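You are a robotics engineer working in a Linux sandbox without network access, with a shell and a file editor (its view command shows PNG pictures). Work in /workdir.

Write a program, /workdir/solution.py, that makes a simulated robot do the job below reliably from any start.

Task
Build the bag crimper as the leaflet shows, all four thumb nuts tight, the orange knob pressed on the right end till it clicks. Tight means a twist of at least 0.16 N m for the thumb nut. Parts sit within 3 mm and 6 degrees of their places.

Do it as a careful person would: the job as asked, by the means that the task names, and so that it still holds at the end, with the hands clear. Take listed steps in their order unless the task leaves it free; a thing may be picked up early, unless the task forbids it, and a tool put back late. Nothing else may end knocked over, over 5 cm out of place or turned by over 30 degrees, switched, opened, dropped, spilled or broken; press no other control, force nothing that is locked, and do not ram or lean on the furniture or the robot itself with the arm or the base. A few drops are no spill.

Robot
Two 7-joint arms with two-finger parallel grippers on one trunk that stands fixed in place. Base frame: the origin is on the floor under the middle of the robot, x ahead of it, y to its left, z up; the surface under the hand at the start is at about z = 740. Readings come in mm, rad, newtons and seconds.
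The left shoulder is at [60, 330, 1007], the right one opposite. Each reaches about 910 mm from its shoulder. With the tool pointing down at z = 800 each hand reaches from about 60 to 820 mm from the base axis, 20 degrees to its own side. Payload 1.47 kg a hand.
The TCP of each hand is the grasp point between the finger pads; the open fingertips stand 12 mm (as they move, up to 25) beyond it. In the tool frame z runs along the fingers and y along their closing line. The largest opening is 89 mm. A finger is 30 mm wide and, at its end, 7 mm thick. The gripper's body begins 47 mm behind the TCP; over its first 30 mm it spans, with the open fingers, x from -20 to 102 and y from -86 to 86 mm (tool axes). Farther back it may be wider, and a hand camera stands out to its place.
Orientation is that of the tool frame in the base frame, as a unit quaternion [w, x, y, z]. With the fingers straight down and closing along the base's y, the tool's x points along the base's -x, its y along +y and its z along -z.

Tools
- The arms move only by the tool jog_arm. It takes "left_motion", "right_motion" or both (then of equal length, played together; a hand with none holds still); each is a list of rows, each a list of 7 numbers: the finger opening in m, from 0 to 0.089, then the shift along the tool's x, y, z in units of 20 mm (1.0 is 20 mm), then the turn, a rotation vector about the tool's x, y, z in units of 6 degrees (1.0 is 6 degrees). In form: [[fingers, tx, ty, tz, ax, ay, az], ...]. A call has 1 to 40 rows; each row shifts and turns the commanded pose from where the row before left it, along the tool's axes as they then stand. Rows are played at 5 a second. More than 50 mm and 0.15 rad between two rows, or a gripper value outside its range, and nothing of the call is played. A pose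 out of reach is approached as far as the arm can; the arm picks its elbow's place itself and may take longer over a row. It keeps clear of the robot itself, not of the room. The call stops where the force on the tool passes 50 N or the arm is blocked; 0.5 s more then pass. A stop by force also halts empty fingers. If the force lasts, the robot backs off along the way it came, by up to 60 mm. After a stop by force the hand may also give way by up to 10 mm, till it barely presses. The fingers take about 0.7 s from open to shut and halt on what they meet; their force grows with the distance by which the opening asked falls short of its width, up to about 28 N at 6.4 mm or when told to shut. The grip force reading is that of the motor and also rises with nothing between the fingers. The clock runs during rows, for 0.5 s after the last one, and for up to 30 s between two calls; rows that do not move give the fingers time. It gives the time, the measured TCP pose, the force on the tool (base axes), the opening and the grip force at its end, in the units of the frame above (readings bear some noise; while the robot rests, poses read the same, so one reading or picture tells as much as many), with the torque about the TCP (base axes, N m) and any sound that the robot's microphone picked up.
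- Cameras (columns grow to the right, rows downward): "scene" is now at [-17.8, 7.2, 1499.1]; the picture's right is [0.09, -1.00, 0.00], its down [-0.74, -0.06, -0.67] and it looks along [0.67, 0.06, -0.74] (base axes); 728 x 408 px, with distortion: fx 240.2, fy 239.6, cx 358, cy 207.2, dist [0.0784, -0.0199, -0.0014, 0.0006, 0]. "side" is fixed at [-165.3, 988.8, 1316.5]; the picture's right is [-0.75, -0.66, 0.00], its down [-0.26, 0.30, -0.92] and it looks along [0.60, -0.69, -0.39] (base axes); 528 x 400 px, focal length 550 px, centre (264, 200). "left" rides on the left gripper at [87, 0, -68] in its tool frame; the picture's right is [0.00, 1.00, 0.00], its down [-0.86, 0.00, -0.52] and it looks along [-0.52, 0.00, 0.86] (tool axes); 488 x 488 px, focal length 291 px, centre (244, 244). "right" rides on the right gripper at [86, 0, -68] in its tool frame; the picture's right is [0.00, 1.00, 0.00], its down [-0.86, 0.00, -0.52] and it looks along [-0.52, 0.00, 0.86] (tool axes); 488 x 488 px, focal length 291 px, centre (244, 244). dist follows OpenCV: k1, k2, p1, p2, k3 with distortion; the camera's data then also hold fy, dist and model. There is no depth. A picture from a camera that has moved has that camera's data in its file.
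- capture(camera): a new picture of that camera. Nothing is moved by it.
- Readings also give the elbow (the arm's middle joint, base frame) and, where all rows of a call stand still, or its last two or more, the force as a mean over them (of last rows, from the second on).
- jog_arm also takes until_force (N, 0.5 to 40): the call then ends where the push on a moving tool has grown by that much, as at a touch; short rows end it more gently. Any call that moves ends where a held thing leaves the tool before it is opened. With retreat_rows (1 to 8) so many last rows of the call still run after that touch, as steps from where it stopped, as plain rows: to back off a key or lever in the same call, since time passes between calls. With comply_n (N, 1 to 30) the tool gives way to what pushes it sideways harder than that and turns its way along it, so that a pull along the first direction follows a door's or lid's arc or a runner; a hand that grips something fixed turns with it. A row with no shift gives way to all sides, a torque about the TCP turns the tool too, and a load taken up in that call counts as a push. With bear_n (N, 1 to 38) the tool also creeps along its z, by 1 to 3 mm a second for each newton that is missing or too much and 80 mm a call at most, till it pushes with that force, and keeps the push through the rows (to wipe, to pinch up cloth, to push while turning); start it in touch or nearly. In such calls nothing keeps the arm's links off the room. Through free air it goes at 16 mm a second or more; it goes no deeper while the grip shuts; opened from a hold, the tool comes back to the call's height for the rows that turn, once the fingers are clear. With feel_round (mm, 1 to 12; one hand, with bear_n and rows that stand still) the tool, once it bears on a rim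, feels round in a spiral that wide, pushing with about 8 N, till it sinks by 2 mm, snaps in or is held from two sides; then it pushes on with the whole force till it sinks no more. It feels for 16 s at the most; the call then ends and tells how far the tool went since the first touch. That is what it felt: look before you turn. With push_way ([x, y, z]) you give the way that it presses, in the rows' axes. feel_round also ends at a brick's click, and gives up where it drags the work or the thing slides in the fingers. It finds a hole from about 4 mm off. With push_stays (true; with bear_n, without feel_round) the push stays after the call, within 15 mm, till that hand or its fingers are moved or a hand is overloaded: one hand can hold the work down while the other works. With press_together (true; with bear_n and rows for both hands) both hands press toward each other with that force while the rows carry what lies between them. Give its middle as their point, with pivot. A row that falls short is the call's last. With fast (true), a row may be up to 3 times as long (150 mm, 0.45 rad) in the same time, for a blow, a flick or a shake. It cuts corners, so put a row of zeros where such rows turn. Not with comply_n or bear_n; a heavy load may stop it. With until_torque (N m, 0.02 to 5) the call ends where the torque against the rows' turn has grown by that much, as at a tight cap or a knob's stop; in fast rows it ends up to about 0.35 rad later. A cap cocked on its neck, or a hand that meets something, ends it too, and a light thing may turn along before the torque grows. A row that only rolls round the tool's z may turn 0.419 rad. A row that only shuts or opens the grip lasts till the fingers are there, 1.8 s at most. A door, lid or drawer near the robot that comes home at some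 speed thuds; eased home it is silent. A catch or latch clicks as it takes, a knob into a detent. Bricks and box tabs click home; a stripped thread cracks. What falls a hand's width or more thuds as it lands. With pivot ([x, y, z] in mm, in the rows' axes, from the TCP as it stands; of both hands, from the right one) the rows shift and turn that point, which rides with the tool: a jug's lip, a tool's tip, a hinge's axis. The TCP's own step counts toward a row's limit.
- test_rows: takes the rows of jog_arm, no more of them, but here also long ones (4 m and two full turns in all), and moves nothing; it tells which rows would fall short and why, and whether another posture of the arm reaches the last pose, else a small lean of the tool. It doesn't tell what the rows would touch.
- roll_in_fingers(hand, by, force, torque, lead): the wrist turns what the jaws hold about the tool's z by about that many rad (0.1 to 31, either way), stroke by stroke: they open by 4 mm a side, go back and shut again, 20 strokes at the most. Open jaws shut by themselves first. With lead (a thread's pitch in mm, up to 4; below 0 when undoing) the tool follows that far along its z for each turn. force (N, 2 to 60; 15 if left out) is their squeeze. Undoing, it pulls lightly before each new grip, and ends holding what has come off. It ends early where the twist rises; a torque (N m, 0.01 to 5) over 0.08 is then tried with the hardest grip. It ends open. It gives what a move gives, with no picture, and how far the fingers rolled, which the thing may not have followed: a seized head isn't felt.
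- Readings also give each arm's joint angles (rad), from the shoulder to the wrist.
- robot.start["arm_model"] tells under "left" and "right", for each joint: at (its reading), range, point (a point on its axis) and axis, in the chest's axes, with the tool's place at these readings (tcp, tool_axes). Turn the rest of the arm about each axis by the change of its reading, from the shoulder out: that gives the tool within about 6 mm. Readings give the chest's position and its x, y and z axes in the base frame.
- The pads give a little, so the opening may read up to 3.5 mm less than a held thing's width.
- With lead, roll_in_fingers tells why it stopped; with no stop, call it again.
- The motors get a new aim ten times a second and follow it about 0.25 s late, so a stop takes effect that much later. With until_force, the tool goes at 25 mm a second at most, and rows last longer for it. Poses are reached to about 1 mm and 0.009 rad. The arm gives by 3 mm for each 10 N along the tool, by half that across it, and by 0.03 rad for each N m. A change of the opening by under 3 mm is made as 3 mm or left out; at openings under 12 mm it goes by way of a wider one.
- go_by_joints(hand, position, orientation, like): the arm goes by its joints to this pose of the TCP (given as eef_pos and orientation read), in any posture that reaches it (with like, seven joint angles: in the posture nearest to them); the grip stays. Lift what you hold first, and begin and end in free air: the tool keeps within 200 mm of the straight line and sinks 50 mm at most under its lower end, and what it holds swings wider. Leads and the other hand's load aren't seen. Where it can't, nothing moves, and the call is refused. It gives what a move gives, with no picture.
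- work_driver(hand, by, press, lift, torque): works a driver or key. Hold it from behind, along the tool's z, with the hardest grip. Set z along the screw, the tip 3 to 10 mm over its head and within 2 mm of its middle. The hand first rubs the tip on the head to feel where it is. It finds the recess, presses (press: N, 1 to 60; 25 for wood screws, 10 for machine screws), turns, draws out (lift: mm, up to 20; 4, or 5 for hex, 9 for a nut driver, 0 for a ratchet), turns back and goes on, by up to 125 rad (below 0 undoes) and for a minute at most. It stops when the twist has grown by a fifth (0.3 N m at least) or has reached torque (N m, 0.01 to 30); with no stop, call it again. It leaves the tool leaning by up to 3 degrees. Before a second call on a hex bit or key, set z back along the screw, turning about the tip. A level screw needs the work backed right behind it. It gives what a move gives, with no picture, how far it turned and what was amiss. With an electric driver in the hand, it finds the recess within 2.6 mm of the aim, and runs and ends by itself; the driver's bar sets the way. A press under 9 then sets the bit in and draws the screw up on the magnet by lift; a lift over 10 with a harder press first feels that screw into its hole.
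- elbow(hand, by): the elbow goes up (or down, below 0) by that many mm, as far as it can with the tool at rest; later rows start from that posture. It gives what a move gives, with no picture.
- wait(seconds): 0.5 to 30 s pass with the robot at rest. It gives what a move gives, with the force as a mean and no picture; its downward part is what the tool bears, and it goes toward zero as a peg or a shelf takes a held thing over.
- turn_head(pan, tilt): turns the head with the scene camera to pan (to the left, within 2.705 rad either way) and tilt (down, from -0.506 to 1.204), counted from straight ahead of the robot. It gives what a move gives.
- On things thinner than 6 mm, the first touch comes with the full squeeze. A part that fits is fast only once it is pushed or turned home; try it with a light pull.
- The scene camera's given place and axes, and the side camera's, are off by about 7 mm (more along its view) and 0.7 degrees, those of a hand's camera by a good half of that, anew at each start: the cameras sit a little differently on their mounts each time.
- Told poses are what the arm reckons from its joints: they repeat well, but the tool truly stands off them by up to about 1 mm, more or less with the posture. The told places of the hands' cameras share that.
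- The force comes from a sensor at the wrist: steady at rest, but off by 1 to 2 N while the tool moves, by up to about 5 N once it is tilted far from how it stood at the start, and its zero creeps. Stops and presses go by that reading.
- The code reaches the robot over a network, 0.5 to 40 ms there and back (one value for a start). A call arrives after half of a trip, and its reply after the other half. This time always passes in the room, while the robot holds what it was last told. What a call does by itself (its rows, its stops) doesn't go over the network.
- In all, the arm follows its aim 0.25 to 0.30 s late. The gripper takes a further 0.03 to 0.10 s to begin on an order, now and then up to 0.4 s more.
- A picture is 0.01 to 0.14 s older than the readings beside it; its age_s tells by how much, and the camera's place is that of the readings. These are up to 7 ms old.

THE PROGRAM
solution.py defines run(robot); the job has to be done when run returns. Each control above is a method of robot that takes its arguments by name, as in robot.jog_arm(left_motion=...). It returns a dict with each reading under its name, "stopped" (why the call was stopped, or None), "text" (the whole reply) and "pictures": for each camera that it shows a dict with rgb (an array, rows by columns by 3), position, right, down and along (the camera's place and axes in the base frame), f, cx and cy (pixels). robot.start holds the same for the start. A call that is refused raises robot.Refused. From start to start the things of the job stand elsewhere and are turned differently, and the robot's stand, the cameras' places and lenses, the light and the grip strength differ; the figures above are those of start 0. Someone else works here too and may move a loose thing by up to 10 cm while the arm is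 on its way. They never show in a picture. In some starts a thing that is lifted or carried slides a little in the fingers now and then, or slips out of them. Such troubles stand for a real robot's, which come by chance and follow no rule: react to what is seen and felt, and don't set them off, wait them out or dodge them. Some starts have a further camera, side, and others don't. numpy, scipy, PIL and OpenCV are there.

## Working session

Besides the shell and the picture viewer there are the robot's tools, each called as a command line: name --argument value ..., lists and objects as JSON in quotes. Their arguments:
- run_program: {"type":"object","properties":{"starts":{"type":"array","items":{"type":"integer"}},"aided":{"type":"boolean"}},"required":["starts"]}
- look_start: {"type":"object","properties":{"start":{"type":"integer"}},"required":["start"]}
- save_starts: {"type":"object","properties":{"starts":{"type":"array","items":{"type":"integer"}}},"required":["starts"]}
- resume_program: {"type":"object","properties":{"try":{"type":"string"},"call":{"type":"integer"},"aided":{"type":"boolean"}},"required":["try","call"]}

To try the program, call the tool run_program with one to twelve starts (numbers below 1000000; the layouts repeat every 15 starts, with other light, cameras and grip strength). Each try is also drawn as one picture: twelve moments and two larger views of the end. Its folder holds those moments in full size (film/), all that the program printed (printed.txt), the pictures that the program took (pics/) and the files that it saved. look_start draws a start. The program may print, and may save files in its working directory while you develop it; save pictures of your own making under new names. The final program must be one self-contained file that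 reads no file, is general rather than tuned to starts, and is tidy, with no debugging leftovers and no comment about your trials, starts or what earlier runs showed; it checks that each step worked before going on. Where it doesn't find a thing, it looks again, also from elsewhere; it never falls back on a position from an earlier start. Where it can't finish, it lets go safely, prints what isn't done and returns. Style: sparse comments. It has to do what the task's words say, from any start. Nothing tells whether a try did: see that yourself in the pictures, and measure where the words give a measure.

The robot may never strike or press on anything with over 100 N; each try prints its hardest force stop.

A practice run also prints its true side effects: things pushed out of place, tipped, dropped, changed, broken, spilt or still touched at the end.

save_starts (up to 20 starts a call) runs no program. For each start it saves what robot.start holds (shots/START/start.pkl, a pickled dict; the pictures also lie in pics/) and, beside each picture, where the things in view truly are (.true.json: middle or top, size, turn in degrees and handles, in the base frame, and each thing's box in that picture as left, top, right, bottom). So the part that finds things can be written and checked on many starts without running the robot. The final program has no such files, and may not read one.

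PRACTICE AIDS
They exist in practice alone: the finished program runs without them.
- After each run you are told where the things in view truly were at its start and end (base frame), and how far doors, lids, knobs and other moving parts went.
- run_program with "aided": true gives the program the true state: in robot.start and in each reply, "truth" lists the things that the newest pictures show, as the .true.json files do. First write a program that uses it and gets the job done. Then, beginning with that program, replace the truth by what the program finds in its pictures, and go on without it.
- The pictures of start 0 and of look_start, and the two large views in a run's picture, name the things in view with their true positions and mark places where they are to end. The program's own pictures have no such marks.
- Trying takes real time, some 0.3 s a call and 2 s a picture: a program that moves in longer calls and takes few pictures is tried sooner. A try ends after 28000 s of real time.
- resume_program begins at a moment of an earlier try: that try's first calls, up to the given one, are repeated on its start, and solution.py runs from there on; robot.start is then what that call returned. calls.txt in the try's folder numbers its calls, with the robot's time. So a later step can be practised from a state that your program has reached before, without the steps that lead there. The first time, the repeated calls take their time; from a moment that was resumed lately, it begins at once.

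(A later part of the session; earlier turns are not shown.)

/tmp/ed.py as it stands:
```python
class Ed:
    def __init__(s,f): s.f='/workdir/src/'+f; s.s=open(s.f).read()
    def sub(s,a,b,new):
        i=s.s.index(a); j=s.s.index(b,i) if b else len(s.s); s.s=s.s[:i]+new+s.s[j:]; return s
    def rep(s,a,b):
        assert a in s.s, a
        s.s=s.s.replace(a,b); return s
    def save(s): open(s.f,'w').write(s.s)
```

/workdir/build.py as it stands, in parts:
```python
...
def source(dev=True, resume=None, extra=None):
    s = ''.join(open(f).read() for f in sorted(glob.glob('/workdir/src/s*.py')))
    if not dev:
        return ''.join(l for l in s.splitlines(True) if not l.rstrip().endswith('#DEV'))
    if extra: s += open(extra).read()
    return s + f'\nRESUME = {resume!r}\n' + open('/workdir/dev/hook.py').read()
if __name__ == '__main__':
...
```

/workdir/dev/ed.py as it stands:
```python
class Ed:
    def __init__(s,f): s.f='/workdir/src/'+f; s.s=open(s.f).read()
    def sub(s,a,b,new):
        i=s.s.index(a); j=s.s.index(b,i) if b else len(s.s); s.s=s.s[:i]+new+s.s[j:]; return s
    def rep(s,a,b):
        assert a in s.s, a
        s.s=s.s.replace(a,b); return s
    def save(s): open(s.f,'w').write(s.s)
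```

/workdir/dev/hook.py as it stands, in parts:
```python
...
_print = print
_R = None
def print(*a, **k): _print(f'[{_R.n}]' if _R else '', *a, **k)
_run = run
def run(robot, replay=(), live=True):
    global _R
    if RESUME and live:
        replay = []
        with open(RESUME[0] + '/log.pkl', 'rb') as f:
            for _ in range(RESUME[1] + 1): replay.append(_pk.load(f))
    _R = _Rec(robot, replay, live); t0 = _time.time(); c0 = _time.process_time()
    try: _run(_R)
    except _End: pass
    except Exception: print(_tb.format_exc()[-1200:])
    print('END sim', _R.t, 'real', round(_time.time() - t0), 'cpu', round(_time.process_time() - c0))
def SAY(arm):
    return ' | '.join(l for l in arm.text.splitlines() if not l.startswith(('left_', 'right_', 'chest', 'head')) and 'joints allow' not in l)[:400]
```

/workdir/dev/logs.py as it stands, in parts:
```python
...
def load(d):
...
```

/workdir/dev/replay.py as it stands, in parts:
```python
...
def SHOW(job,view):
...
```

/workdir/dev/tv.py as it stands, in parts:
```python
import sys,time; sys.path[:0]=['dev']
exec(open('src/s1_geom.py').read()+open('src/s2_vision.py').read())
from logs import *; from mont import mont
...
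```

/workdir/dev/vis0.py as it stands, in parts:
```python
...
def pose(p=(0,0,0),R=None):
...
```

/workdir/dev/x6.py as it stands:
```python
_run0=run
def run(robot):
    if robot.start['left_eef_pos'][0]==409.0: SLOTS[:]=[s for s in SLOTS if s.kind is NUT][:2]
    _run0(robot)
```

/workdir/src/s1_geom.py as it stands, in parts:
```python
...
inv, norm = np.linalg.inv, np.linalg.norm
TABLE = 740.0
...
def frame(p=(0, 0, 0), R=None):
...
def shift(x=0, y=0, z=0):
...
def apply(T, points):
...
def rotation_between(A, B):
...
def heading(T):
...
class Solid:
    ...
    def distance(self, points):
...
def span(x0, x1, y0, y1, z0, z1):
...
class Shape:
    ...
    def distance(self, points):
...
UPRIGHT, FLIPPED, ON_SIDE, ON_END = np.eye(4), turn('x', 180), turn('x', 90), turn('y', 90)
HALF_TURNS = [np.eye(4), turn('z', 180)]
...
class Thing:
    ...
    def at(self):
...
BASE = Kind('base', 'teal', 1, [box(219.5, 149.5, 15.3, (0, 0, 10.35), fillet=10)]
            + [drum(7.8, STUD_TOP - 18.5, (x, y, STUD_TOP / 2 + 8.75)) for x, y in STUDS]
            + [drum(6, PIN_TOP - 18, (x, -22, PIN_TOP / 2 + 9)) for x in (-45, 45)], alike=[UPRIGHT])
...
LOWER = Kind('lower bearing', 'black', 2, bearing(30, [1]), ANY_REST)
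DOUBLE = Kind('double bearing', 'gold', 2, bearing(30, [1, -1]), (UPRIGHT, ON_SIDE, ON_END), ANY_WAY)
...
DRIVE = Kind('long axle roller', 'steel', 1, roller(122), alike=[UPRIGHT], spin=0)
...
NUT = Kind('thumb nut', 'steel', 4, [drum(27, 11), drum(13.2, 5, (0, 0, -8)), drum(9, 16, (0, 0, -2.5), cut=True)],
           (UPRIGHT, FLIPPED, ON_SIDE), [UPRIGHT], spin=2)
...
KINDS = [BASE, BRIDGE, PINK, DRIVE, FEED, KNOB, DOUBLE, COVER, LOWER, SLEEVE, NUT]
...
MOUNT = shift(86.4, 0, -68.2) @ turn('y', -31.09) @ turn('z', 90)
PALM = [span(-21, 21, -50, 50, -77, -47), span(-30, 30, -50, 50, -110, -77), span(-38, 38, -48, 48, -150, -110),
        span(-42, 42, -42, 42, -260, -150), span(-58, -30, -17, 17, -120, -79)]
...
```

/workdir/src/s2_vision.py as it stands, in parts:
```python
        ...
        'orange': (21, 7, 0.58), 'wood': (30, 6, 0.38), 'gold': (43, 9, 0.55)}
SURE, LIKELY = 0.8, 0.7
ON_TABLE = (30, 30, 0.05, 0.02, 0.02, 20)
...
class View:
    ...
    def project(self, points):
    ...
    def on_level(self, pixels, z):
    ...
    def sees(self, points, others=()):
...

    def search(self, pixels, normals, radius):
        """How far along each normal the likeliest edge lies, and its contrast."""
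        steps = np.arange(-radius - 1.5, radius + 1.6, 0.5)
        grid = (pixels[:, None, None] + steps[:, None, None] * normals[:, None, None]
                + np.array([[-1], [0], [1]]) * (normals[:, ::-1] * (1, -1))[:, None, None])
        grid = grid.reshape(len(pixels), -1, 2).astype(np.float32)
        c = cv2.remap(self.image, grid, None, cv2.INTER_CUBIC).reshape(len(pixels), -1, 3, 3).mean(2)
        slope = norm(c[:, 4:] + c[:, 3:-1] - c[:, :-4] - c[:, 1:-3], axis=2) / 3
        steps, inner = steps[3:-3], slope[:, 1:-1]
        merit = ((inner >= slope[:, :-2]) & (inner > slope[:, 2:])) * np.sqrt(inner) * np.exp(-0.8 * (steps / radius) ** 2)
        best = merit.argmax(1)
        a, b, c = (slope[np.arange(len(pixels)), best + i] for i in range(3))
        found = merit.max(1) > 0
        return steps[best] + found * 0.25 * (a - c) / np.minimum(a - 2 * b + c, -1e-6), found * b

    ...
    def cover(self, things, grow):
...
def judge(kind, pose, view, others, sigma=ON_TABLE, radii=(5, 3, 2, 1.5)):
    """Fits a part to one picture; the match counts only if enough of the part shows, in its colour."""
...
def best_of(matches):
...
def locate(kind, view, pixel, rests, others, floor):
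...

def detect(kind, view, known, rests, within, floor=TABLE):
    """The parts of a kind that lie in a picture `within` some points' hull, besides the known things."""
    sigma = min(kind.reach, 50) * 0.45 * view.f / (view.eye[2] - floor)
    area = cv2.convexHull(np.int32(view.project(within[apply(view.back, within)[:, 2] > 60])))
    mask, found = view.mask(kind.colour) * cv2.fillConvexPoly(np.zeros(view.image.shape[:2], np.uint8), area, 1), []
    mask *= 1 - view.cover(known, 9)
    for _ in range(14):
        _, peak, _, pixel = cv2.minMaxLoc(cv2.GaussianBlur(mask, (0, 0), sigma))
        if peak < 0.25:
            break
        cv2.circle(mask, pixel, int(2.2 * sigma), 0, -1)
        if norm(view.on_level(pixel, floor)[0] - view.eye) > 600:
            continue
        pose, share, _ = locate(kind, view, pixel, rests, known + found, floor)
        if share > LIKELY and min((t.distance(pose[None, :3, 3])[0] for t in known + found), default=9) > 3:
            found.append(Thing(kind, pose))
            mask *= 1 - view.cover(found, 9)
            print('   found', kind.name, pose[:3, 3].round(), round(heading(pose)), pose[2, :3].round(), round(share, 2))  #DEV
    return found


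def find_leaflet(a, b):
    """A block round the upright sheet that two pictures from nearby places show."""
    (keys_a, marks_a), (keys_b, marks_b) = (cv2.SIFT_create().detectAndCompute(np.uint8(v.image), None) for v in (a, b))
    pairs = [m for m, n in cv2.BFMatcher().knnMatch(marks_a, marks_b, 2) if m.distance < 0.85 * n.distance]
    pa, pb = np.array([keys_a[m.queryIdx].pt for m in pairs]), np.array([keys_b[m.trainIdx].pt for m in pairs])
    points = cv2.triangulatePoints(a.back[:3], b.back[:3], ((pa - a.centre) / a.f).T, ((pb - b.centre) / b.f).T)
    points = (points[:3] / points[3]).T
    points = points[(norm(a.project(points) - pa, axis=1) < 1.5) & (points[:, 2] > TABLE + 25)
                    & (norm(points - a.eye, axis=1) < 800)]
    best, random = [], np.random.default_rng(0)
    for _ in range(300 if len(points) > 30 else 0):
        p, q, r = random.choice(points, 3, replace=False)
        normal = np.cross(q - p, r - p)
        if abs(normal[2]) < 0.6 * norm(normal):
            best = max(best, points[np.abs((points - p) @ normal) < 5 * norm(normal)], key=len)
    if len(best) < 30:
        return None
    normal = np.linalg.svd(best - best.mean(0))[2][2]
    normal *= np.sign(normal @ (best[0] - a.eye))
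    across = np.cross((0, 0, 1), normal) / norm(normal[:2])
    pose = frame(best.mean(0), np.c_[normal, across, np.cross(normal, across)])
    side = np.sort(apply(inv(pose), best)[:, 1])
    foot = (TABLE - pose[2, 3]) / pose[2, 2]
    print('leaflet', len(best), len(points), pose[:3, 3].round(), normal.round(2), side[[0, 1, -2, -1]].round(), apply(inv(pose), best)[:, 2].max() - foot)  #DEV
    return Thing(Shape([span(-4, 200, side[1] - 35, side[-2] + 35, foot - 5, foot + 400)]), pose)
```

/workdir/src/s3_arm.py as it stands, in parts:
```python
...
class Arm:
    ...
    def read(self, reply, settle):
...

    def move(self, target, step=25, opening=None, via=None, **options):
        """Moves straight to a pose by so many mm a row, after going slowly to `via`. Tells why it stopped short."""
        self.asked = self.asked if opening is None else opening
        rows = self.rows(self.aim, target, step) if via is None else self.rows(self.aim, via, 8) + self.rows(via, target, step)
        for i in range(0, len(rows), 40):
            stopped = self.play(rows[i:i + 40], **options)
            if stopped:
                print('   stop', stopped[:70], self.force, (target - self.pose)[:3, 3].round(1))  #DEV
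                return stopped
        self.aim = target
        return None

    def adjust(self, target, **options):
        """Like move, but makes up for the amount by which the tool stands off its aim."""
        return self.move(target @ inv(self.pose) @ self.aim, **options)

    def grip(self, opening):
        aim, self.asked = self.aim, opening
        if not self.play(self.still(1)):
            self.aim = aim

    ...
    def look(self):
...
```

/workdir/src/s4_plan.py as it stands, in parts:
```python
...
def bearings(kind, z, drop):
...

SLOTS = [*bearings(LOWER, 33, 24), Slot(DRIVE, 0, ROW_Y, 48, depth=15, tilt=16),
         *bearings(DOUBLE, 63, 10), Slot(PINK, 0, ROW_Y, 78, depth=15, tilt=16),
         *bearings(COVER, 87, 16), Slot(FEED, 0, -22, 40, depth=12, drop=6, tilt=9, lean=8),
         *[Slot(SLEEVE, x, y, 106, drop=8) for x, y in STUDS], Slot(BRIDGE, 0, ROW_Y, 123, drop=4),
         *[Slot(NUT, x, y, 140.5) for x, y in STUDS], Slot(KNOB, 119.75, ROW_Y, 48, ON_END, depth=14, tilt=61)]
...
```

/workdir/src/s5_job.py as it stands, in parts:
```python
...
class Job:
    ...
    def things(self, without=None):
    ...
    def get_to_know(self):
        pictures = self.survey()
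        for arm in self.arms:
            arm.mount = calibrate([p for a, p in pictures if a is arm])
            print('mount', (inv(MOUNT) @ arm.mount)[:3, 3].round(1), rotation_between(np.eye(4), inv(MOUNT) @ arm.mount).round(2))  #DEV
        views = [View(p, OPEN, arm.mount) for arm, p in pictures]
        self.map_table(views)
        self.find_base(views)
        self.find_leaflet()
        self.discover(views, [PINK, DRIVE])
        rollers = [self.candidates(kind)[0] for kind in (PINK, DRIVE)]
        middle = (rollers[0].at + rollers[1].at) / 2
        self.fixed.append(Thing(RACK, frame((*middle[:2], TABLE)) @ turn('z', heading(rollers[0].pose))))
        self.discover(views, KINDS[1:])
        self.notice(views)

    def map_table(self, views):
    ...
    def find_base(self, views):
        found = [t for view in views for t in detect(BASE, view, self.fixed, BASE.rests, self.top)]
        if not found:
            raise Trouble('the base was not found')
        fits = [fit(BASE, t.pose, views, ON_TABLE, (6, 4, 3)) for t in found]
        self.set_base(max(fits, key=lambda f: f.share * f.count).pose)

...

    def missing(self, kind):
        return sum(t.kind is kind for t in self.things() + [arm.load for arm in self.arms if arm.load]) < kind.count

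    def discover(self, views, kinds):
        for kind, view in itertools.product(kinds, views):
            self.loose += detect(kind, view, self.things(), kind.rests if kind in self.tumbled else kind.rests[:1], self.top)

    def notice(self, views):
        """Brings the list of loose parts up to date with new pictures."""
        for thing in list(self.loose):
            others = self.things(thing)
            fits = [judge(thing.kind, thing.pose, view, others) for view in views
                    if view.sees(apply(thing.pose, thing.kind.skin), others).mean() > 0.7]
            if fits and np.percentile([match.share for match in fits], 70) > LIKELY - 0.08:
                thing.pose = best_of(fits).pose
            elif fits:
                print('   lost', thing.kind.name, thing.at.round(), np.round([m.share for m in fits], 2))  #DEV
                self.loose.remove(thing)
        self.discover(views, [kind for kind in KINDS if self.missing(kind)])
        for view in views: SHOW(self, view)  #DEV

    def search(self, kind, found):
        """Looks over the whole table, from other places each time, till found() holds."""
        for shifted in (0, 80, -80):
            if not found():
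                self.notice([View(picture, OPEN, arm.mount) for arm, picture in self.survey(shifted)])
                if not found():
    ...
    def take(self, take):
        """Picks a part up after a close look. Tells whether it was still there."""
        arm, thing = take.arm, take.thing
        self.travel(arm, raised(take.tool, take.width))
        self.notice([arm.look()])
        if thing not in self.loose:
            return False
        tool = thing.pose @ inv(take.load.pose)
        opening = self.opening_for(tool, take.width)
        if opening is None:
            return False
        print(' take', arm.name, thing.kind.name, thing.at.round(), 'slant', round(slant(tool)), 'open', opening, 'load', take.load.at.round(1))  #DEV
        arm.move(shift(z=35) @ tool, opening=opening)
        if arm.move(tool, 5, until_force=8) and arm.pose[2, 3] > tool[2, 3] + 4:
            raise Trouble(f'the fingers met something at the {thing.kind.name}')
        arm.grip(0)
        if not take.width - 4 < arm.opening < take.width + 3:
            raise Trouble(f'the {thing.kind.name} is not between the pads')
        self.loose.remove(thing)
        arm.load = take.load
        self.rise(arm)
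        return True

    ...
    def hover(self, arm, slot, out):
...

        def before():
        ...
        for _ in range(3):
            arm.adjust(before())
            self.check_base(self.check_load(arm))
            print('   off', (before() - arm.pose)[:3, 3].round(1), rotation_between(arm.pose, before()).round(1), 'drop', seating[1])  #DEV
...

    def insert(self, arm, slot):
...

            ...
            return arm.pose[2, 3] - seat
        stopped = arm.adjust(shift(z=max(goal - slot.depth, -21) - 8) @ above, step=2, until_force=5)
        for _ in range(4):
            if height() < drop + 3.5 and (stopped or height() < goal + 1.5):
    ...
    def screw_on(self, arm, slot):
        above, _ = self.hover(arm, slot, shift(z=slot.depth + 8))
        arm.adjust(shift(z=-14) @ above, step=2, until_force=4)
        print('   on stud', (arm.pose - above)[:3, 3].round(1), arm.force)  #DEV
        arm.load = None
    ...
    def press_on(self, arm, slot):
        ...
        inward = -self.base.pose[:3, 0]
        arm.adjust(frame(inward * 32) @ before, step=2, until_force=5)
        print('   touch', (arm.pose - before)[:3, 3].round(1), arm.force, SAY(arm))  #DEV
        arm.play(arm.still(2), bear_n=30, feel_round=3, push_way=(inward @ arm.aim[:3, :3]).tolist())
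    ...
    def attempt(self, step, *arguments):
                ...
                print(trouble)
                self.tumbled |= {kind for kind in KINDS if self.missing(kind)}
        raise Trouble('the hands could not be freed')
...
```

```bash
cd /workdir && cat > /tmp/e.py <<'E'
from ed import Ed
e=Ed('s2_vision.py')
e.sub("def detect(","def find_leaflet",'''def detect(kind, views, known, rests, within, wanted, floor=TABLE):
    """The parts of a kind that lie `within` some points' hull, besides the known things.

    Doubtful ones count only as far as they make up the number wanted."""
    found, doubtful = [], []

    def is_new(pose):
        return all(t.distance(pose[None, :3, 3])[0] > 3 for t in known + found)
    for view in views:
        sigma = min(kind.reach, 50) * 0.45 * view.f / (view.eye[2] - floor)
        area = cv2.convexHull(np.int32(view.project(within[apply(view.back, within)[:, 2] > 60])))
        mask = view.mask(kind.colour) * cv2.fillConvexPoly(np.zeros(view.image.shape[:2], np.uint8), area, 1)
        for _ in range(14):
            mask *= 1 - view.cover(known + found, 9)
            _, peak, _, pixel = cv2.minMaxLoc(cv2.GaussianBlur(mask, (0, 0), sigma))
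            if peak < 0.25:
                break
            cv2.circle(mask, pixel, int(2.2 * sigma), 0, -1)
            if norm(view.on_level(pixel, floor)[0] - view.eye) < 600:
                match = locate(kind, view, pixel, rests, known + found, floor)
                if match.share > SURE and is_new(match.pose):
                    found.append(Thing(kind, match.pose))
                    print('   found', kind.name, match.pose[:3, 3].round(), round(heading(match.pose)), match.pose[2, :3].round(), round(match.share, 2))  #DEV
                doubtful.append(match)
    for match in sorted(doubtful, key=lambda match: -match.share):
        if len(found) < wanted and match.share > LIKELY and is_new(match.pose):
            found.append(Thing(kind, match.pose))
            print('   maybe', kind.name, match.pose[:3, 3].round(), round(heading(match.pose)), match.pose[2, :3].round(), round(match.share, 2))  #DEV
    return found


''').rep("SURE, LIKELY = 0.8, 0.7","SURE, LIKELY = 0.8, 0.68").save()
e=Ed('s5_job.py')
e.rep("found = [t for view in views for t in detect(BASE, view, self.fixed, BASE.rests, self.top)]","found = [t for view in views for t in detect(BASE, [view], self.fixed, BASE.rests, self.top, 1)]")
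e.sub("    def missing(","    def search(",'''    def missing(self, kind):
        return kind.count - sum(t.kind is kind for t in self.things() + [arm.load for arm in self.arms if arm.load])

    def discover(self, views, kinds):
        for kind in kinds:
            if self.missing(kind) > 0:
                rests = kind.rests if kind in self.tumbled else kind.rests[:1]
                self.loose += detect(kind, views, self.things(), rests, self.top, self.missing(kind))

    def notice(self, views):
        """Brings the list of loose parts up to date with new pictures."""
        for thing in list(self.loose):
            others = self.things(thing)
            showing = [view for view in views if view.sees(apply(thing.pose, thing.kind.skin), others).mean() > 0.7]
            poses = [thing.pose @ T for T in (HALF_TURNS if thing.kind is DRIVE else [UPRIGHT])]
            fits = max(([judge(thing.kind, pose, view, others) for view in showing] for pose in poses),
                       key=lambda fits: sum(match.weight for match in fits))
            if fits and max(match.share for match in fits) > LIKELY - 0.05:
                thing.pose = best_of(fits).pose
            elif fits:
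                print('   lost', thing.kind.name, thing.at.round(), np.round([m.share for m in fits], 2))  #DEV
                self.loose.remove(thing)
        self.discover(views, KINDS[1:])
        for view in views: SHOW(self, view)  #DEV

''')
e.rep("if self.missing(kind)}","if self.missing(kind) > 0}")
e.rep('''        self.discover(views, KINDS[1:])
        self.notice(views)
''','''        self.notice(views)
''')
e.rep('''        tool = thing.pose @ inv(take.load.pose)
''','''        tool = thing.pose @ inv(take.load.pose)
        if norm(rotation_between(tool, take.tool)) > 20:
            return False
''')
e.save()
E
PYTHONPATH=dev python /tmp/e.py && python dev/replay.py 009_start9 | cut -c1-120 | sed -n 7,40p; python build.py dev/x6.py
```

```text
[22] leaflet 154 176 [863. -54. 862.] [ 0.87  0.02 -0.49] [-203. -203.  196.  200.] 226.37168477539063
[22]    found pink roller [ 644. -342.  764.] 172 [-0. -0.  1.] 0.86
[22]    found long axle roller [ 650. -278.  764.] 172 [ 0. -0.  1.] 0.85
[22]    found bridge [ 835. -492.  747.] 66 [ 0. -0.  1.] 0.99
[22]    found feed block [ 374. -272.  762.] 169 [-0.  0.  1.] 0.99
[22]    found knob [ 434. -462.  752.] 0 [ 0. -0.  1.] 0.91
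[22]    found double bearing [555. 132. 755.] 94 [0. 0. 1.] 0.8
[22]    found double bearing [455. 298. 755.] 85 [0. 0. 1.] 0.82
[22]    found bearing cover [539. 355. 749.] 20 [0. 0. 1.] 0.89
[22]    maybe bearing cover [623. 427. 749.] 98 [-0.  0.  1.] 0.78
[22]    found lower bearing [466. 106. 755.] 146 [-0. -0.  1.] 0.89
[22]    found lower bearing [430. -81. 755.] 10 [0. 0. 1.] 0.99
[22]    found spring sleeve [409. -41. 750.] 0 [-0. -0.  1.] 0.83
[22]    maybe spring sleeve [491. 413. 750.] 0 [0. 0. 1.] 0.79
[22]    maybe spring sleeve [446. 188. 750.] 0 [ 0. -0.  1.] 0.78
[22]    maybe spring sleeve [731. 432. 750.] 0 [0. 0. 1.] 0.74
[22]    found thumb nut [653. 148. 751.] 0 [-0.  0.  1.] 0.82
[22]    found thumb nut [632. 318. 750.] 0 [-0. -0.  1.] 0.84
[22]    found thumb nut [711. 266. 750.] 0 [-0.  0.  1.] 0.83
[22]    maybe thumb nut [685. 320. 750.] 0 [-0. -0.  1.] 0.78
[22] SLOT lower bearing at -85, 22
[22]  pulls [[85.0, -6.0], [-85.0, 50.0]] [[-161.0, -24.0], [-80.0, 27.0]] end [463.84 -79.02  -1.81] ['lower bearing', 
[24]  take right spring sleeve [410. -40. 750.] slant 0 open 26.7 load [ 0.   0.  18.2]
[29] REPLAY DIVERGED at 29 jog_arm capture
[29] END sim 67.6 real 12 cpu 12
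1434 lines
```

run_program --starts '[9,0,3,13]' --aided true

```text
start 9: the program ran to its end; ended at 451 s after 102 calls; force stops 0; side effects: none; picture: runs/011_start9/film.png
truly, at the start (base frame, mm): crimper base middle [626.0, -41.0, 810.0], turned -82.0 degrees; feed block middle [371.0, -272.0, 762.0], turned -11.0 degrees; lower bearing middle [428.0, -84.0, 755.0], turned -80.0 degrees; lower bearing middle [466.0, 106.0, 755.0], turned -124.0 degrees; double bearing middle [455.0, 295.0, 755.0], turned 176.0 degrees; double bearing middle [555.0, 132.0, 755.0], turned -175.0 degrees; bearing cover middle [538.0, 353.0, 749.0], turned 110.0 degrees; bearing cover middle [623.0, 426.0, 749.0], turned -172.0 degrees; long axle roller middle [636.0, -278.0, 764.0], turned -97.0 degrees; pink roller middle [640.0, -341.0, 764.0], turned -97.0 degrees; spring sleeve middle [448.0, 187.0, 750.0], turned 91.0 degrees; spring sleeve middle [410.0, -41.0, 750.0], turned 96.0 degrees; spring sleeve middle [492.0, 413.0, 750.0], turned 40.0 degrees; spring sleeve middle [733.0, 431.0, 750.0], turned -10.0 degrees; crimper bridge middle [834.0, -492.0, 747.0], turned 66.0 degrees; thumb nut middle [656.0, 147.0, 748.0], turned -119.0 degrees
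truly, at the end (base frame, mm): crimper base middle [456.0, -80.0, 810.0], turned -107.0 degrees; feed block middle [371.0, -272.0, 762.0], turned -11.0 degrees; lower bearing middle [340.0, 81.0, 755.0], turned -45.0 degrees; lower bearing middle [466.0, 106.0, 755.0], turned -124.0 degrees; double bearing middle [455.0, 295.0, 755.0], turned 176.0 degrees; double bearing middle [555.0, 132.0, 755.0], turned -175.0 degrees; bearing cover middle [538.0, 353.0, 749.0], turned 110.0 degrees; bearing cover middle [623.0, 426.0, 749.0], turned -172.0 degrees; long axle roller middle [636.0, -278.0, 764.0], turned -97.0 degrees; pink roller middle [640.0, -341.0, 764.0], turned -97.0 degrees; spring sleeve middle [448.0, 187.0, 750.0], turned 91.0 degrees; spring sleeve middle [359.0, 0.0, 750.0], turned 96.0 degrees; spring sleeve middle [492.0, 413.0, 750.0], turned 40.0 degrees; spring sleeve middle [733.0, 431.0, 750.0], turned -10.0 degrees; crimper bridge middle [834.0, -492.0, 747.0], turned 66.0 degrees; thumb nut middle [656.0, 147.0, 748.0], turned -119.0 degrees
.07] -107.94
[66]    base [456. -79. 740.] -108 expected 453 -85 -107
[69]  take left thumb nut [632. 320. 750.] slant 0 open 51.0 load [ 0.   0.  17.3]
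[75]    load 0.83 0.83 change [0.  0.  1.3] [ 0.   0.8 -0. ] open 27.2
[75]    base fit 0.93 383 [455.9 -79.9 737.8] [0.19 0.03] -107.83
[77]    load 0.86 0.86 change [-0.2  0.   0.2] [ 0.   0.1 -0. ] open 27.2
[77]    base fit 0.88 299 [456.4 -80.1 737.9] [ 0.07 -0.17] -107.86
[77]    off [ 0.9  1.1 -0.4] [0.2 0.3 0. ] drop 0
[78]    stop stopped in row 7 (left hand): the force on the tool changed by as much [0.  0.  0.5] [-0.  -0.2 -4.8]
[78]    on stud [-0.1  0.3 -9.7] [0.  0.  0.5]
[79]    rolled [ -0.2  -0.4 -13.4] [-0.4  0.1  0. ] [-0.01 -0.06  0.  ] None t: 192.9 | fingers rolled: 18.675 | strokes: 7
[80]    rolled [ -0.5   0.3 -15.7] [-0.4  0.1  0.1] [-0.01 -0.07  0.  ] None t: 252.9 | fingers rolled: 16.057 | strokes: 6
[81]    rolled [ -0.2   0.4 -15.9] [-0.3 -0.2  0. ] [ 0.03 -0.06  0.01] the twist at the wrist rose to the torque asked for t: 276.9 | fingers rolled: 2.304 | strokes: 3 | stopped: the twist at the wrist rose to the torque asked for
[84]    base fit 0.86 227 [455.4 -80.9 738.3] [0.07 0.03] -107.84
[84]    seated 0.76 [-1.   0.3 -0.8]
[84] SLOT thumb nut at -85, -6
[86]    lost lower bearing [466. 106. 755.] [0.61]
[86]  take left thumb nut [684. 320. 750.] slant 0 open 51.0 load [ 0.   0.  17.3]
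[92]    load 0.85 0.85 change [0.1 0.  1.2] [ 0.   1.5 -0. ] open 27.2
[92]    base fit 0.93 341 [455.6 -79.7 737.5] [0.07 0.13] -107.74
[94]    load 0.8 0.8 change [-0.3  0.   0.3] [ 0.   0.4 -0. ] open 27.2
[94]    base fit 0.88 259 [455.2 -80.3 737.7] [ 0.01 -0.08] -107.78
[94]    off [0.3 0.1 1.2] [0.5 0.5 0. ] drop 0
[95]    stop stopped in row 7 (left hand): the force on the tool changed by as much [0.3 0.2 0.2] [-0.4 -0.1 -4.5]
[95]    on stud [ 0.6 -0.  -9.2] [0.3 0.2 0.2]
[96]    rolled [ -0.8   0.1 -12. ] [0.  0.  0.3] [ 0.   -0.01  0.01] None t: 359.6 | fingers rolled: 18.675 | strokes: 7
[97]    rolled [ -0.2  -0.6 -13.4] [-0.1  0.2  0.2] [-0.04 -0.01  0.01] None t: 419.9 | fingers rolled: 15.708 | strokes: 6
[98]    rolled [  0.1   0.3 -13.9] [-0.1  0.2  0.3] [-0.02 -0.01  0.01] the twist at the wrist rose to the torque asked for t: 444.4 | fingers rolled: 2.688 | strokes: 3 | stopped: the twist at the wrist rose to the torque asked for
[101]    base fit 0.74 249 [455.1 -80.4 739.1] [-0.01  0.05] -107.45
[101]    seated 0.75 [-0.1  0.6 -0.2]
[102] END sim 451.0 real 907 cpu 21

start 0: the program ran to its end; ended at 350 s after 139 calls; force stops 0; side effects: none; picture: runs/011_start0/film.png
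truly, at the start (base frame, mm): crimper base middle [685.0, -80.0, 810.0], turned -98.0 degrees; feed block middle [549.0, -2.0, 762.0], turned -98.0 degrees; lower bearing middle [470.0, 409.0, 755.0], turned -165.0 degrees; lower bearing middle [857.0, 167.0, 755.0], turned 85.0 degrees; double bearing middle [735.0, 111.0, 755.0], turned 21.0 degrees; double bearing middle [556.0, 231.0, 755.0], turned -116.0 degrees; bearing cover middle [546.0, 424.0, 749.0], turned 37.0 degrees; bearing cover middle [652.0, 408.0, 749.0], turned 2.0 degrees; long axle roller middle [686.0, -281.0, 764.0], turned -89.0 degrees; pink roller middle [699.0, -343.0, 764.0], turned -89.0 degrees; spring sleeve middle [490.0, 306.0, 750.0], turned 78.0 degrees; spring sleeve middle [647.0, 97.0, 750.0], turned 158.0 degrees; spring sleeve middle [680.0, 147.0, 750.0], turned -114.0 degrees; spring sleeve middle [505.0, 107.0, 750.0], turned -149.0 degrees; crimper bridge middle [857.0, -489.0, 747.0], turned -13.0 degrees; thumb nut middle [630.0, 191.0, 748.0], turned -11.0 degrees
truly, at the end (base frame, mm): crimper base middle [478.0, 6.0, 810.0], turned -95.0 degrees; feed block middle [420.0, 199.0, 762.0], turned -134.0 degrees; lower bearing middle [360.0, 260.0, 755.0], turned -90.0 degrees; lower bearing middle [857.0, 167.0, 755.0], turned 85.0 degrees; double bearing middle [735.0, 111.0, 755.0], turned 21.0 degrees; double bearing middle [556.0, 231.0, 755.0], turned -116.0 degrees; bearing cover middle [546.0, 424.0, 749.0], turned 37.0 degrees; bearing cover middle [652.0, 408.0, 749.0], turned 2.0 degrees; long axle roller middle [686.0, -281.0, 764.0], turned -89.0 degrees; pink roller middle [699.0, -343.0, 764.0], turned -89.0 degrees; spring sleeve middle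 [490.0, 306.0, 750.0], turned 78.0 degrees; spring sleeve middle [647.0, 97.0, 750.0], turned 158.0 degrees; spring sleeve middle [680.0, 147.0, 750.0], turned -114.0 degrees; spring sleeve middle [504.0, 127.0, 750.0], turned -161.0 degrees; crimper bridge middle [857.0, -489.0, 747.0], turned -13.0 degrees; thumb nut middle [630.0, 191.0, 748.0], turned -11.0 degrees
left hand): the force on the tool changed by as much [ 0.9 -2.5  0.6] [  0.    0.  -21.9]
[107] the lower bearing at -85, 22 did not go in
[109]    load 0.94 0.94 change [-0.2 -0.  -0.1] [-0.  -1.3 -0.1] open 18.0
[109]  set down lower bearing [320.  40. 755.] slant 1
[112]    stop stopped in row 8 (left hand): the force on the tool changed by as much [-0.1  0.   0.6] [-0.7  1.5 -2.1]
[114] SLOT lower bearing at -85, 22
[116]    lost spring sleeve [505. 106. 750.] [0]
[116]  take left lower bearing [321.  38. 755.] slant 0 open 42.0 load [ 0.  0. 20.]
[122]    load 0.96 0.96 change [-0.8  0.1  0.6] [ 0.  -0.3  0.1] open 18.0
[122]    base fit 0.96 374 [476.   -2.7 739.9] [0.02 0.15] -93.27
[124]    load 0.97 0.97 change [-0.2  0.   0.2] [ 0. -0.  0.] open 18.0
[124]    base fit 0.93 284 [476.4  -2.9 739.8] [ 0.04 -0.04] -93.07
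[124]    off [-1.7 -0.6  0.4] [0.2 0.1 0.2] drop 12
[125]    stop stopped in row 8 (left hand): the force on the tool changed by as much [ 0.1 -0.3  0.8] [ -1.8  -0.3 -20.8]
[125]    caught at 121.4 of 122.0
[126]    felt [-0.6  0.4] 41.9 [-0.2  0.1 -0.2] t: 292.7 | the left tool went since the first touch: [-2.4, 0.1, -79.6]
[127]    stop stopped in row 3 (left hand): the force on the tool changed by as much [-0.3 -0.3 -0.2] [  0.4   0.3 -26.9]
[127]    caught at 38.9 of 122.0
[128]    felt [2.  4.3] 37.5 [ 4.6 -0.2  6.4] t: 310.9 | the left tool went since the first touch: [2.7, 4.2, -1.3]
[129]    stop stopped in row 1 (left hand): the force on the tool changed by as much [0.6 0.1 2.2] [  0.1  -0.1 -25.5]
[129]    caught at 37.5 of 122.0
[130]    felt [2.2 4.4] 34.5 [ 1.3 -0.1  0.5] t: 319.6 | the left tool went since the first touch: [0.5, 0.0, -2.8] | stopped in row 2 (left hand): it sank and bears again, or is held from two sides; the commanded pose is now the measured one
[130]    caught at 34.5 of 122.0
[131]    felt [0.4 6.8] 34.4 [-3.2  4.   6.6] t: 336.7 | the left tool went since the first touch: [-2.0, 2.5, -0.1]
[132]    stop stopped in row 1 (left hand): the force on the tool changed by as much [-1.6  3.2  2.6] [  0.9  -0.8 -22.1]
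[132] the lower bearing at -85, 22 did not go in
[134]    load 0.92 0.92 change [-0.1  0.   0.3] [ 0.  -1.2  0.1] open 18.0
[134]  set down lower bearing [360. 260. 755.] slant 2
[137]    stop stopped in row 8 (left hand): the force on the tool changed by as much [ 0.1 -0.2  0.7] [-0.1  0.7 -2.1]
[139] Not done: the lower bearing at -85, 22 is not in place
[139] END sim 349.5 real 922 cpu 21

start 3: the program ran to its end; ended at 452 s after 166 calls; force stops 0; side effects: none; picture: runs/011_start3/film.png
truly, at the start (base frame, mm): crimper base middle [663.0, -195.0, 810.0], turned -100.0 degrees; feed block middle [400.0, -324.0, 762.0], turned -19.0 degrees; lower bearing middle [741.0, -11.0, 755.0], turned 156.0 degrees; lower bearing middle [415.0, 79.0, 755.0], turned -113.0 degrees; double bearing middle [563.0, 346.0, 755.0], turned 99.0 degrees; double bearing middle [670.0, 292.0, 755.0], turned -157.0 degrees; bearing cover middle [362.0, 209.0, 749.0], turned -86.0 degrees; bearing cover middle [776.0, 197.0, 749.0], turned 171.0 degrees; long axle roller middle [615.0, -360.0, 764.0], turned -90.0 degrees; pink roller middle [627.0, -422.0, 764.0], turned -90.0 degrees; spring sleeve middle [539.0, 187.0, 750.0], turned -168.0 degrees; spring sleeve middle [422.0, 17.0, 750.0], turned -95.0 degrees; spring sleeve middle [736.0, 93.0, 750.0], turned -104.0 degrees; spring sleeve middle [384.0, 171.0, 750.0], turned 174.0 degrees; crimper bridge middle [731.0, -567.0, 747.0], turned -101.0 degrees; thumb nut middle [634.0, 124.0, 748.0], turned -63.0 degrees
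truly, at the end (base frame, mm): crimper base middle [513.0, 9.0, 810.0], turned -78.0 degrees; feed block middle [400.0, -324.0, 762.0], turned -19.0 degrees; lower bearing middle [339.0, 60.0, 755.0], turned 135.0 degrees; lower bearing middle [481.0, 240.0, 755.0], turned -90.0 degrees; double bearing middle [563.0, 346.0, 755.0], turned 99.0 degrees; double bearing middle [670.0, 292.0, 755.0], turned -157.0 degrees; bearing cover middle [362.0, 209.0, 749.0], turned -86.0 degrees; bearing cover middle [776.0, 197.0, 749.0], turned 171.0 degrees; long axle roller middle [615.0, -360.0, 764.0], turned -90.0 degrees; pink roller middle [627.0, -422.0, 764.0], turned -90.0 degrees; spring sleeve middle [539.0, 187.0, 750.0], turned -168.0 degrees; spring sleeve middle [422.0, 17.0, 750.0], turned -95.0 degrees; spring sleeve middle [736.0, 93.0, 750.0], turned -104.0 degrees; spring sleeve middle [384.0, 171.0, 750.0], turned 174.0 degrees; crimper bridge middle [731.0, -567.0, 747.0], turned -101.0 degrees; thumb nut middle [634.0, 124.0, 748.0], turned -63.0 degrees
]
[133]    stop stopped in row 1 (left hand): the force on the tool changed by as much [-2.7  1.2  1.9] [  0.8  -0.5 -21.7]
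[133] the lower bearing at -85, 22 did not go in
[135]    load 0.94 0.94 change [-0.1  0.  -0.3] [ 0.  -1.9  0. ] open 18.1
[135]  set down lower bearing [480. 240. 755.] slant 2
[138]    stop stopped in row 8 (left hand): the force on the tool changed by as much [-0.1  0.1  0.5] [-0.4  0.4 -1.4]
[140] SLOT lower bearing at -85, 22
[143]  take right lower bearing [ 480. -260.  755.] slant 0 open 42.0 load [ 0.  0. 20.]
[149]    load 0.92 0.92 change [-0.2  0.1  0.2] [ 0.  -0.1  0.2] open 18.1
[149]    base fit 0.93 326 [519.   12.7 739.7] [0.1  0.06] -87.39
[151]    load 0.93 0.93 change [-0.   0.   0.1] [ 0.   0.1 -0. ] open 18.1
[151]    base fit 0.92 259 [519.   12.6 739.7] [ 0.07 -0.03] -87.39
[151]    off [-0.2 -1.3  0. ] [0.1 0.3 0.3] drop 12
[152]    stop stopped in row 15 (right hand): the force on the tool changed by as mu [ 0.2  0.6 -1.4] [-0.2  0.1 -3.7]
[152]    caught at 105.0 of 122.0
[153]    felt [-5.7 -0.9] 40.6 [ 7.5 -1.1  3.3] t: 385.7 | the right tool went since the first touch: [-5.9, -1.2, -0.4]
[154]    stop stopped in row 2 (right hand): the force on the tool changed by as muc [-0.7 -0.8  1. ] [ -0.1   0.1 -28.6]
[154]    caught at 40.6 of 122.0
[155]    felt [-8.1 -1.4] 35.3 [-0.1  0.2  0. ] t: 403.6 | the right tool went since the first touch: [-2.9, -0.5, -5.1] | stopped in row 2 (right hand): it sank and bears again, or is held from two sides; the commanded pose is now the measured one
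[155]    caught at 35.3 of 122.0
[156]    felt [-15.4  -4.1] 35.2 [2.2 3.6 6.1] t: 420.8 | the right tool went since the first touch: [-7.4, -2.6, -0.2]
[157]    stop stopped in row 1 (right hand): the force on the tool changed by as muc [0.5 0.7 1.5] [  0.1   0.  -23.2]
[157]    caught at 35.2 of 122.0
[158]    felt [-16.3  -2.2] 35.3 [3.8 4.  6.5] t: 438.7 | the right tool went since the first touch: [-0.8, 1.6, 0.0]
[159]    stop stopped in row 2 (right hand): the force on the tool changed by as muc [ 2.2  3.5 -0.3] [  0.2   0.1 -23.3]
[159] the lower bearing at -85, 22 did not go in
[161]    load 0.9 0.9 change [ 0.1 -0.   0. ] [-0.  -1.7 -0.1] open 18.1
[161]  set down lower bearing [340.  60. 755.] slant 2
[164]    stop stopped in row 8 (right hand): the force on the tool changed by as muc [ 0.   0.3 -0.3] [ 0.1  0.5 -3.1]
[166] Not done: the lower bearing at -85, 22 is not in place
[166] END sim 452.0 real 1184 cpu 24

start 13: the program ran to its end; ended at 264 s after 112 calls; force stops 0; side effects: none; picture: runs/011_start13/film.png
truly, at the start (base frame, mm): crimper base middle [652.0, -134.0, 810.0], turned -97.0 degrees; feed block middle [454.0, -46.0, 762.0], turned 163.0 degrees; lower bearing middle [380.0, 274.0, 755.0], turned 2.0 degrees; lower bearing middle [392.0, 74.0, 755.0], turned -13.0 degrees; double bearing middle [562.0, 76.0, 755.0], turned -149.0 degrees; double bearing middle [664.0, 128.0, 755.0], turned 1.0 degrees; bearing cover middle [836.0, 199.0, 749.0], turned 94.0 degrees; bearing cover middle [478.0, 145.0, 749.0], turned -51.0 degrees; long axle roller middle [640.0, -308.0, 764.0], turned -98.0 degrees; pink roller middle [643.0, -371.0, 764.0], turned -98.0 degrees; spring sleeve middle [630.0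, 15.0, 750.0], turned -66.0 degrees; spring sleeve middle [543.0, 197.0, 750.0], turned 105.0 degrees; spring sleeve middle [741.0, 121.0, 750.0], turned -51.0 degrees; spring sleeve middle [628.0, 373.0, 750.0], turned -47.0 degrees; crimper bridge middle [718.0, -569.0, 747.0], turned -103.0 degrees; thumb nut middle [588.0, 219.0, 748.0], turned 23.0 degrees
truly, at the end (base frame, mm): crimper base middle [433.0, -85.0, 810.0], turned -109.0 degrees; feed block middle [502.0, 340.0, 762.0], turned 180.0 degrees; lower bearing middle [621.0, -81.0, 755.0], turned 45.0 degrees; lower bearing middle [341.0, 99.0, 755.0], turned 45.0 degrees; double bearing middle [562.0, 76.0, 755.0], turned -149.0 degrees; double bearing middle [664.0, 128.0, 755.0], turned 1.0 degrees; bearing cover middle [836.0, 199.0, 749.0], turned 94.0 degrees; bearing cover middle [478.0, 145.0, 749.0], turned -51.0 degrees; long axle roller middle [640.0, -308.0, 764.0], turned -98.0 degrees; pink roller middle [643.0, -371.0, 764.0], turned -98.0 degrees; spring sleeve middle [630.0, 15.0, 750.0], turned -66.0 degrees; spring sleeve middle [543.0, 197.0, 750.0], turned 105.0 degrees; spring sleeve middle [741.0, 121.0, 750.0], turned -51.0 degrees; crimper bridge middle [718.0, -569.0, 747.0], turned -103.0 degrees; thumb nut middle [588.0, 219.0, 748.0], turned 23.0 degrees; thumb nut middle [673.0, 270.0, 748.0], turned 64.0 degrees
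0.4, -0.3] | stopped in row 2 (left hand): it sank and bears again, or is held from two sides; the commanded pose is now the measured one
[81] the lower bearing at -85, 22 did not go in
[83]    load 0.98 0.98 change [-0.3 -0.   0.2] [-0.  -0.8  0. ] open 18.0
[83]  set down lower bearing [620. -80. 755.] slant 1
[86]    stop stopped in row 8 (left hand): the force on the tool changed by as much [0.  0.1 0.9] [-0.3 -0.  -1.6]
[88] SLOT lower bearing at -85, 22
[90]  take left lower bearing [391.  74. 755.] slant 0 open 42.0 load [ 0.  0. 20.]
[96]    load 0.98 0.98 change [-1.2 -0.   1.2] [-0.  -0.1 -0.2] open 18.0
[96]    base fit 0.9 373 [433.7 -97.4 739.5] [-0.12  0.12] -111.13
[98]    load 0.97 0.97 change [-0.4  0.   0.5] [-0.  -0.2 -0. ] open 18.0
[98]    base fit 0.9 283 [433.6 -97.2 739.4] [-0.09  0.01] -111.1
[98]    off [-0.2 -1.   0.2] [ 0.1 -0.2 -0.3] drop 12
[99]    stop stopped in row 15 (left hand): the force on the tool changed by as muc [-0.2  0.7  0.6] [-0.5 -0.1 -4.4]
[99]    caught at 105.3 of 122.0
[100]    felt [-0.4  0.2] 38.6 [0.2 0.  0. ] t: 207.5 | the left tool went since the first touch: [-0.1, 0.8, -66.6] | stopped in row 2 (left hand): it sank and bears again, or is held from two sides; the commanded pose is now the measured one
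[100]    caught at 38.6 of 122.0
[101]    felt [-3.1  5.3] 38.3 [-9.  10.2 11.4] t: 224.6 | the left tool went since the first touch: [-3.0, 5.2, -0.4]
[102]    stop stopped in row 2 (left hand): the force on the tool changed by as much [-2.4  1.6  2.4] [  0.2  -0.1 -26.3]
[102]    caught at 38.3 of 122.0
[103]    felt [-4.4  5.8] 37.6 [-1.8  0.9  0.8] t: 230.9 | the left tool went since the first touch: [-1.1, 0.8, -0.4] | stopped in row 2 (left hand): it sank and bears again, or is held from two sides; the commanded pose is now the measured one
[103]    caught at 37.6 of 122.0
[104]    felt [-8.6 10.2] 34.2 [ 1.4 -1.1  3.8] t: 248.0 | the left tool went since the first touch: [-4.1, 4.6, -3.6]
[105]    stop stopped in row 1 (left hand): the force on the tool changed by as much [ 3.8 -1.9 -2.2] [  0.9  -0.8 -22. ]
[105] the lower bearing at -85, 22 did not go in
[107]    load 0.97 0.97 change [-0.   0.   0.8] [ 0.  -1.6  0.3] open 18.0
[107]  set down lower bearing [340. 100. 755.] slant 2
[110]    stop stopped in row 8 (left hand): the force on the tool changed by as much [ 0.3 -0.1  0. ] [-1.   0.2 -1.9]
[112] Not done: the lower bearing at -85, 22 is not in place
[112] END sim 263.5 real 616 cpu 20
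```

```bash
cd /workdir && cat > /tmp/e.py <<'E'
from ed import Ed
e=Ed('s1_geom.py')
e.rep("PALM = [span(-21, 21, -50, 50, -77, -47), span(-30, 30, -50, 50, -110, -77),","PALM = [span(-27, 27, -50, 50, -77, -47), span(-32, 32, -50, 50, -110, -77),").save()
e=Ed('s4_plan.py')
e.rep("bearings(LOWER, 33, 24)","bearings(LOWER, 33, 50)").rep("bearings(DOUBLE, 63, 10)","bearings(DOUBLE, 63, 20)").save()
e=Ed('s3_arm.py')
e.sub("    def move(self","        for i in range(0, len(rows)",'''    def move(self, target, step=25, opening=None, via=None, **options):
        """Moves straight to a pose by so many mm a row, after going slowly to `via`. Tells why it stopped short."""
        self.asked = self.asked if opening is None else opening
        rows = [] if via is None else self.rows(self.aim, via, min(step, 8))
        rows += self.rows(self.aim if via is None else via, target, step)
''')
e.sub("    def adjust(","    def grip(",'''    def adjusted(self, target):
        """The aim that makes up for the amount by which the tool stands off its present one."""
        return target @ inv(self.pose) @ self.aim

''').save()
e=Ed('s5_job.py')
e.rep("            arm.adjust(before())\n","            arm.move(arm.adjusted(before()))\n")
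e.rep("""        stopped = arm.adjust(shift(z=max(goal - slot.depth, -21) - 8) @ above, step=2, until_force=5)
""","""        aim = arm.adjusted(above)
        stopped = arm.move(shift(z=max(goal - slot.depth, -21) - 8) @ aim, 2, via=aim, until_force=5)
""")
e.rep("""        arm.adjust(shift(z=-14) @ above, step=2, until_force=4)
""","""        aim = arm.adjusted(above)
        arm.move(shift(z=-14) @ aim, 2, via=aim, until_force=4)
""")
e.rep("""        arm.adjust(frame(inward * 32) @ before, step=2, until_force=5)
""","""        aim = arm.adjusted(before)
        arm.move(frame(inward * 32) @ aim, 2, via=aim, until_force=5)
""")
e.rep("def notice(self, views):","def notice(self, views, wanted=None):")
e.rep("""            if fits and max(match.share for match in fits) > LIKELY - 0.05:
                thing.pose = best_of(fits).pose
            elif fits:
""","""            share = max((match.share for match in fits), default=0)
            if share > LIKELY - 0.05:
                thing.pose = best_of(fits).pose
            elif thing is wanted or fits and share < 0.45:
""")
e.rep("""        self.notice([arm.look()])
        if thing not in""","""        self.notice([arm.look()], thing)
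        if thing not in""")
e.rep("""            showing = [view for view in views if view.sees(apply(thing.pose, thing.kind.skin), others).mean() > 0.7]
""","""            skin = apply(thing.pose, thing.kind.skin)
            showing = [view for view in views if thing is wanted or view.sees(skin, others).mean() > 0.7]
""")
e.save()
s=open('/workdir/dev/hook.py').read()
s=s.replace("def print(*a, **k): _print(f'[{_R.n}]' if _R else '', *a, **k)","_OUT = None\ndef print(*a, **k): _print(f'[{_R.n}]' if _R else '', *a, **k, file=_OUT, flush=True)")
s=s.replace("    global _R\n","    global _R, _OUT\n    if live: _OUT = open('dev.txt', 'w')\n")
s+=''
s=s.replace("def SAY(arm)","    if live: _print(''.join(l[:110].rstrip() + '\\n' for l in open('dev.txt').readlines()[-3:]))\ndef SAY(arm)")
open('/workdir/dev/hook.py','w').write(s)
E
PYTHONPATH=dev python /tmp/e.py; tail -18 dev/hook.py; cat > dev/x6.py <<'E'
SLOTS[:]=[s for s in SLOTS if s.kind is not NUT or s.pose[0,3]>0 and s.pose[1,3]>0]
E
python build.py dev/x6.py; grep -h "SLIP\|lost\|refused\|via" runs/011_*/printed.txt | cut -c1-120
```

```text
_OUT = None
def print(*a, **k): _print(f'[{_R.n}]' if _R else '', *a, **k, file=_OUT, flush=True)
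_run = run
def run(robot, replay=(), live=True):
    global _R, _OUT
    if live: _OUT = open('dev.txt', 'w')
    if RESUME and live:
        replay = []
        with open(RESUME[0] + '/log.pkl', 'rb') as f:
            for _ in range(RESUME[1] + 1): replay.append(_pk.load(f))
    _R = _Rec(robot, replay, live); t0 = _time.time(); c0 = _time.process_time()
    try: _run(_R)
    except _End: pass
    except Exception: print(_tb.format_exc()[-1200:])
    print('END sim', _R.t, 'real', round(_time.time() - t0), 'cpu', round(_time.process_time() - c0))
    if live: _print(''.join(l[:110].rstrip() + '\n' for l in open('dev.txt').readlines()[-3:]))
def SAY(arm):
    return ' | '.join(l for l in arm.text.splitlines() if not l.startswith(('left_', 'right_', 'chest', 'head')) and 'joints allow' not in l)[:400]
1440 lines
[31]    lost knob [ 556. -192.  752.] [0]
[92]    lost spring sleeve [505. 109. 750.] [0.55]
[116]    lost spring sleeve [505. 106. 750.] [0]
[65]    lost lower bearing [379. 274. 755.] [0]
[71]    lost thumb nut [580. 160. 750.] [0.58]
[86]    lost lower bearing [466. 106. 755.] [0.61]
```

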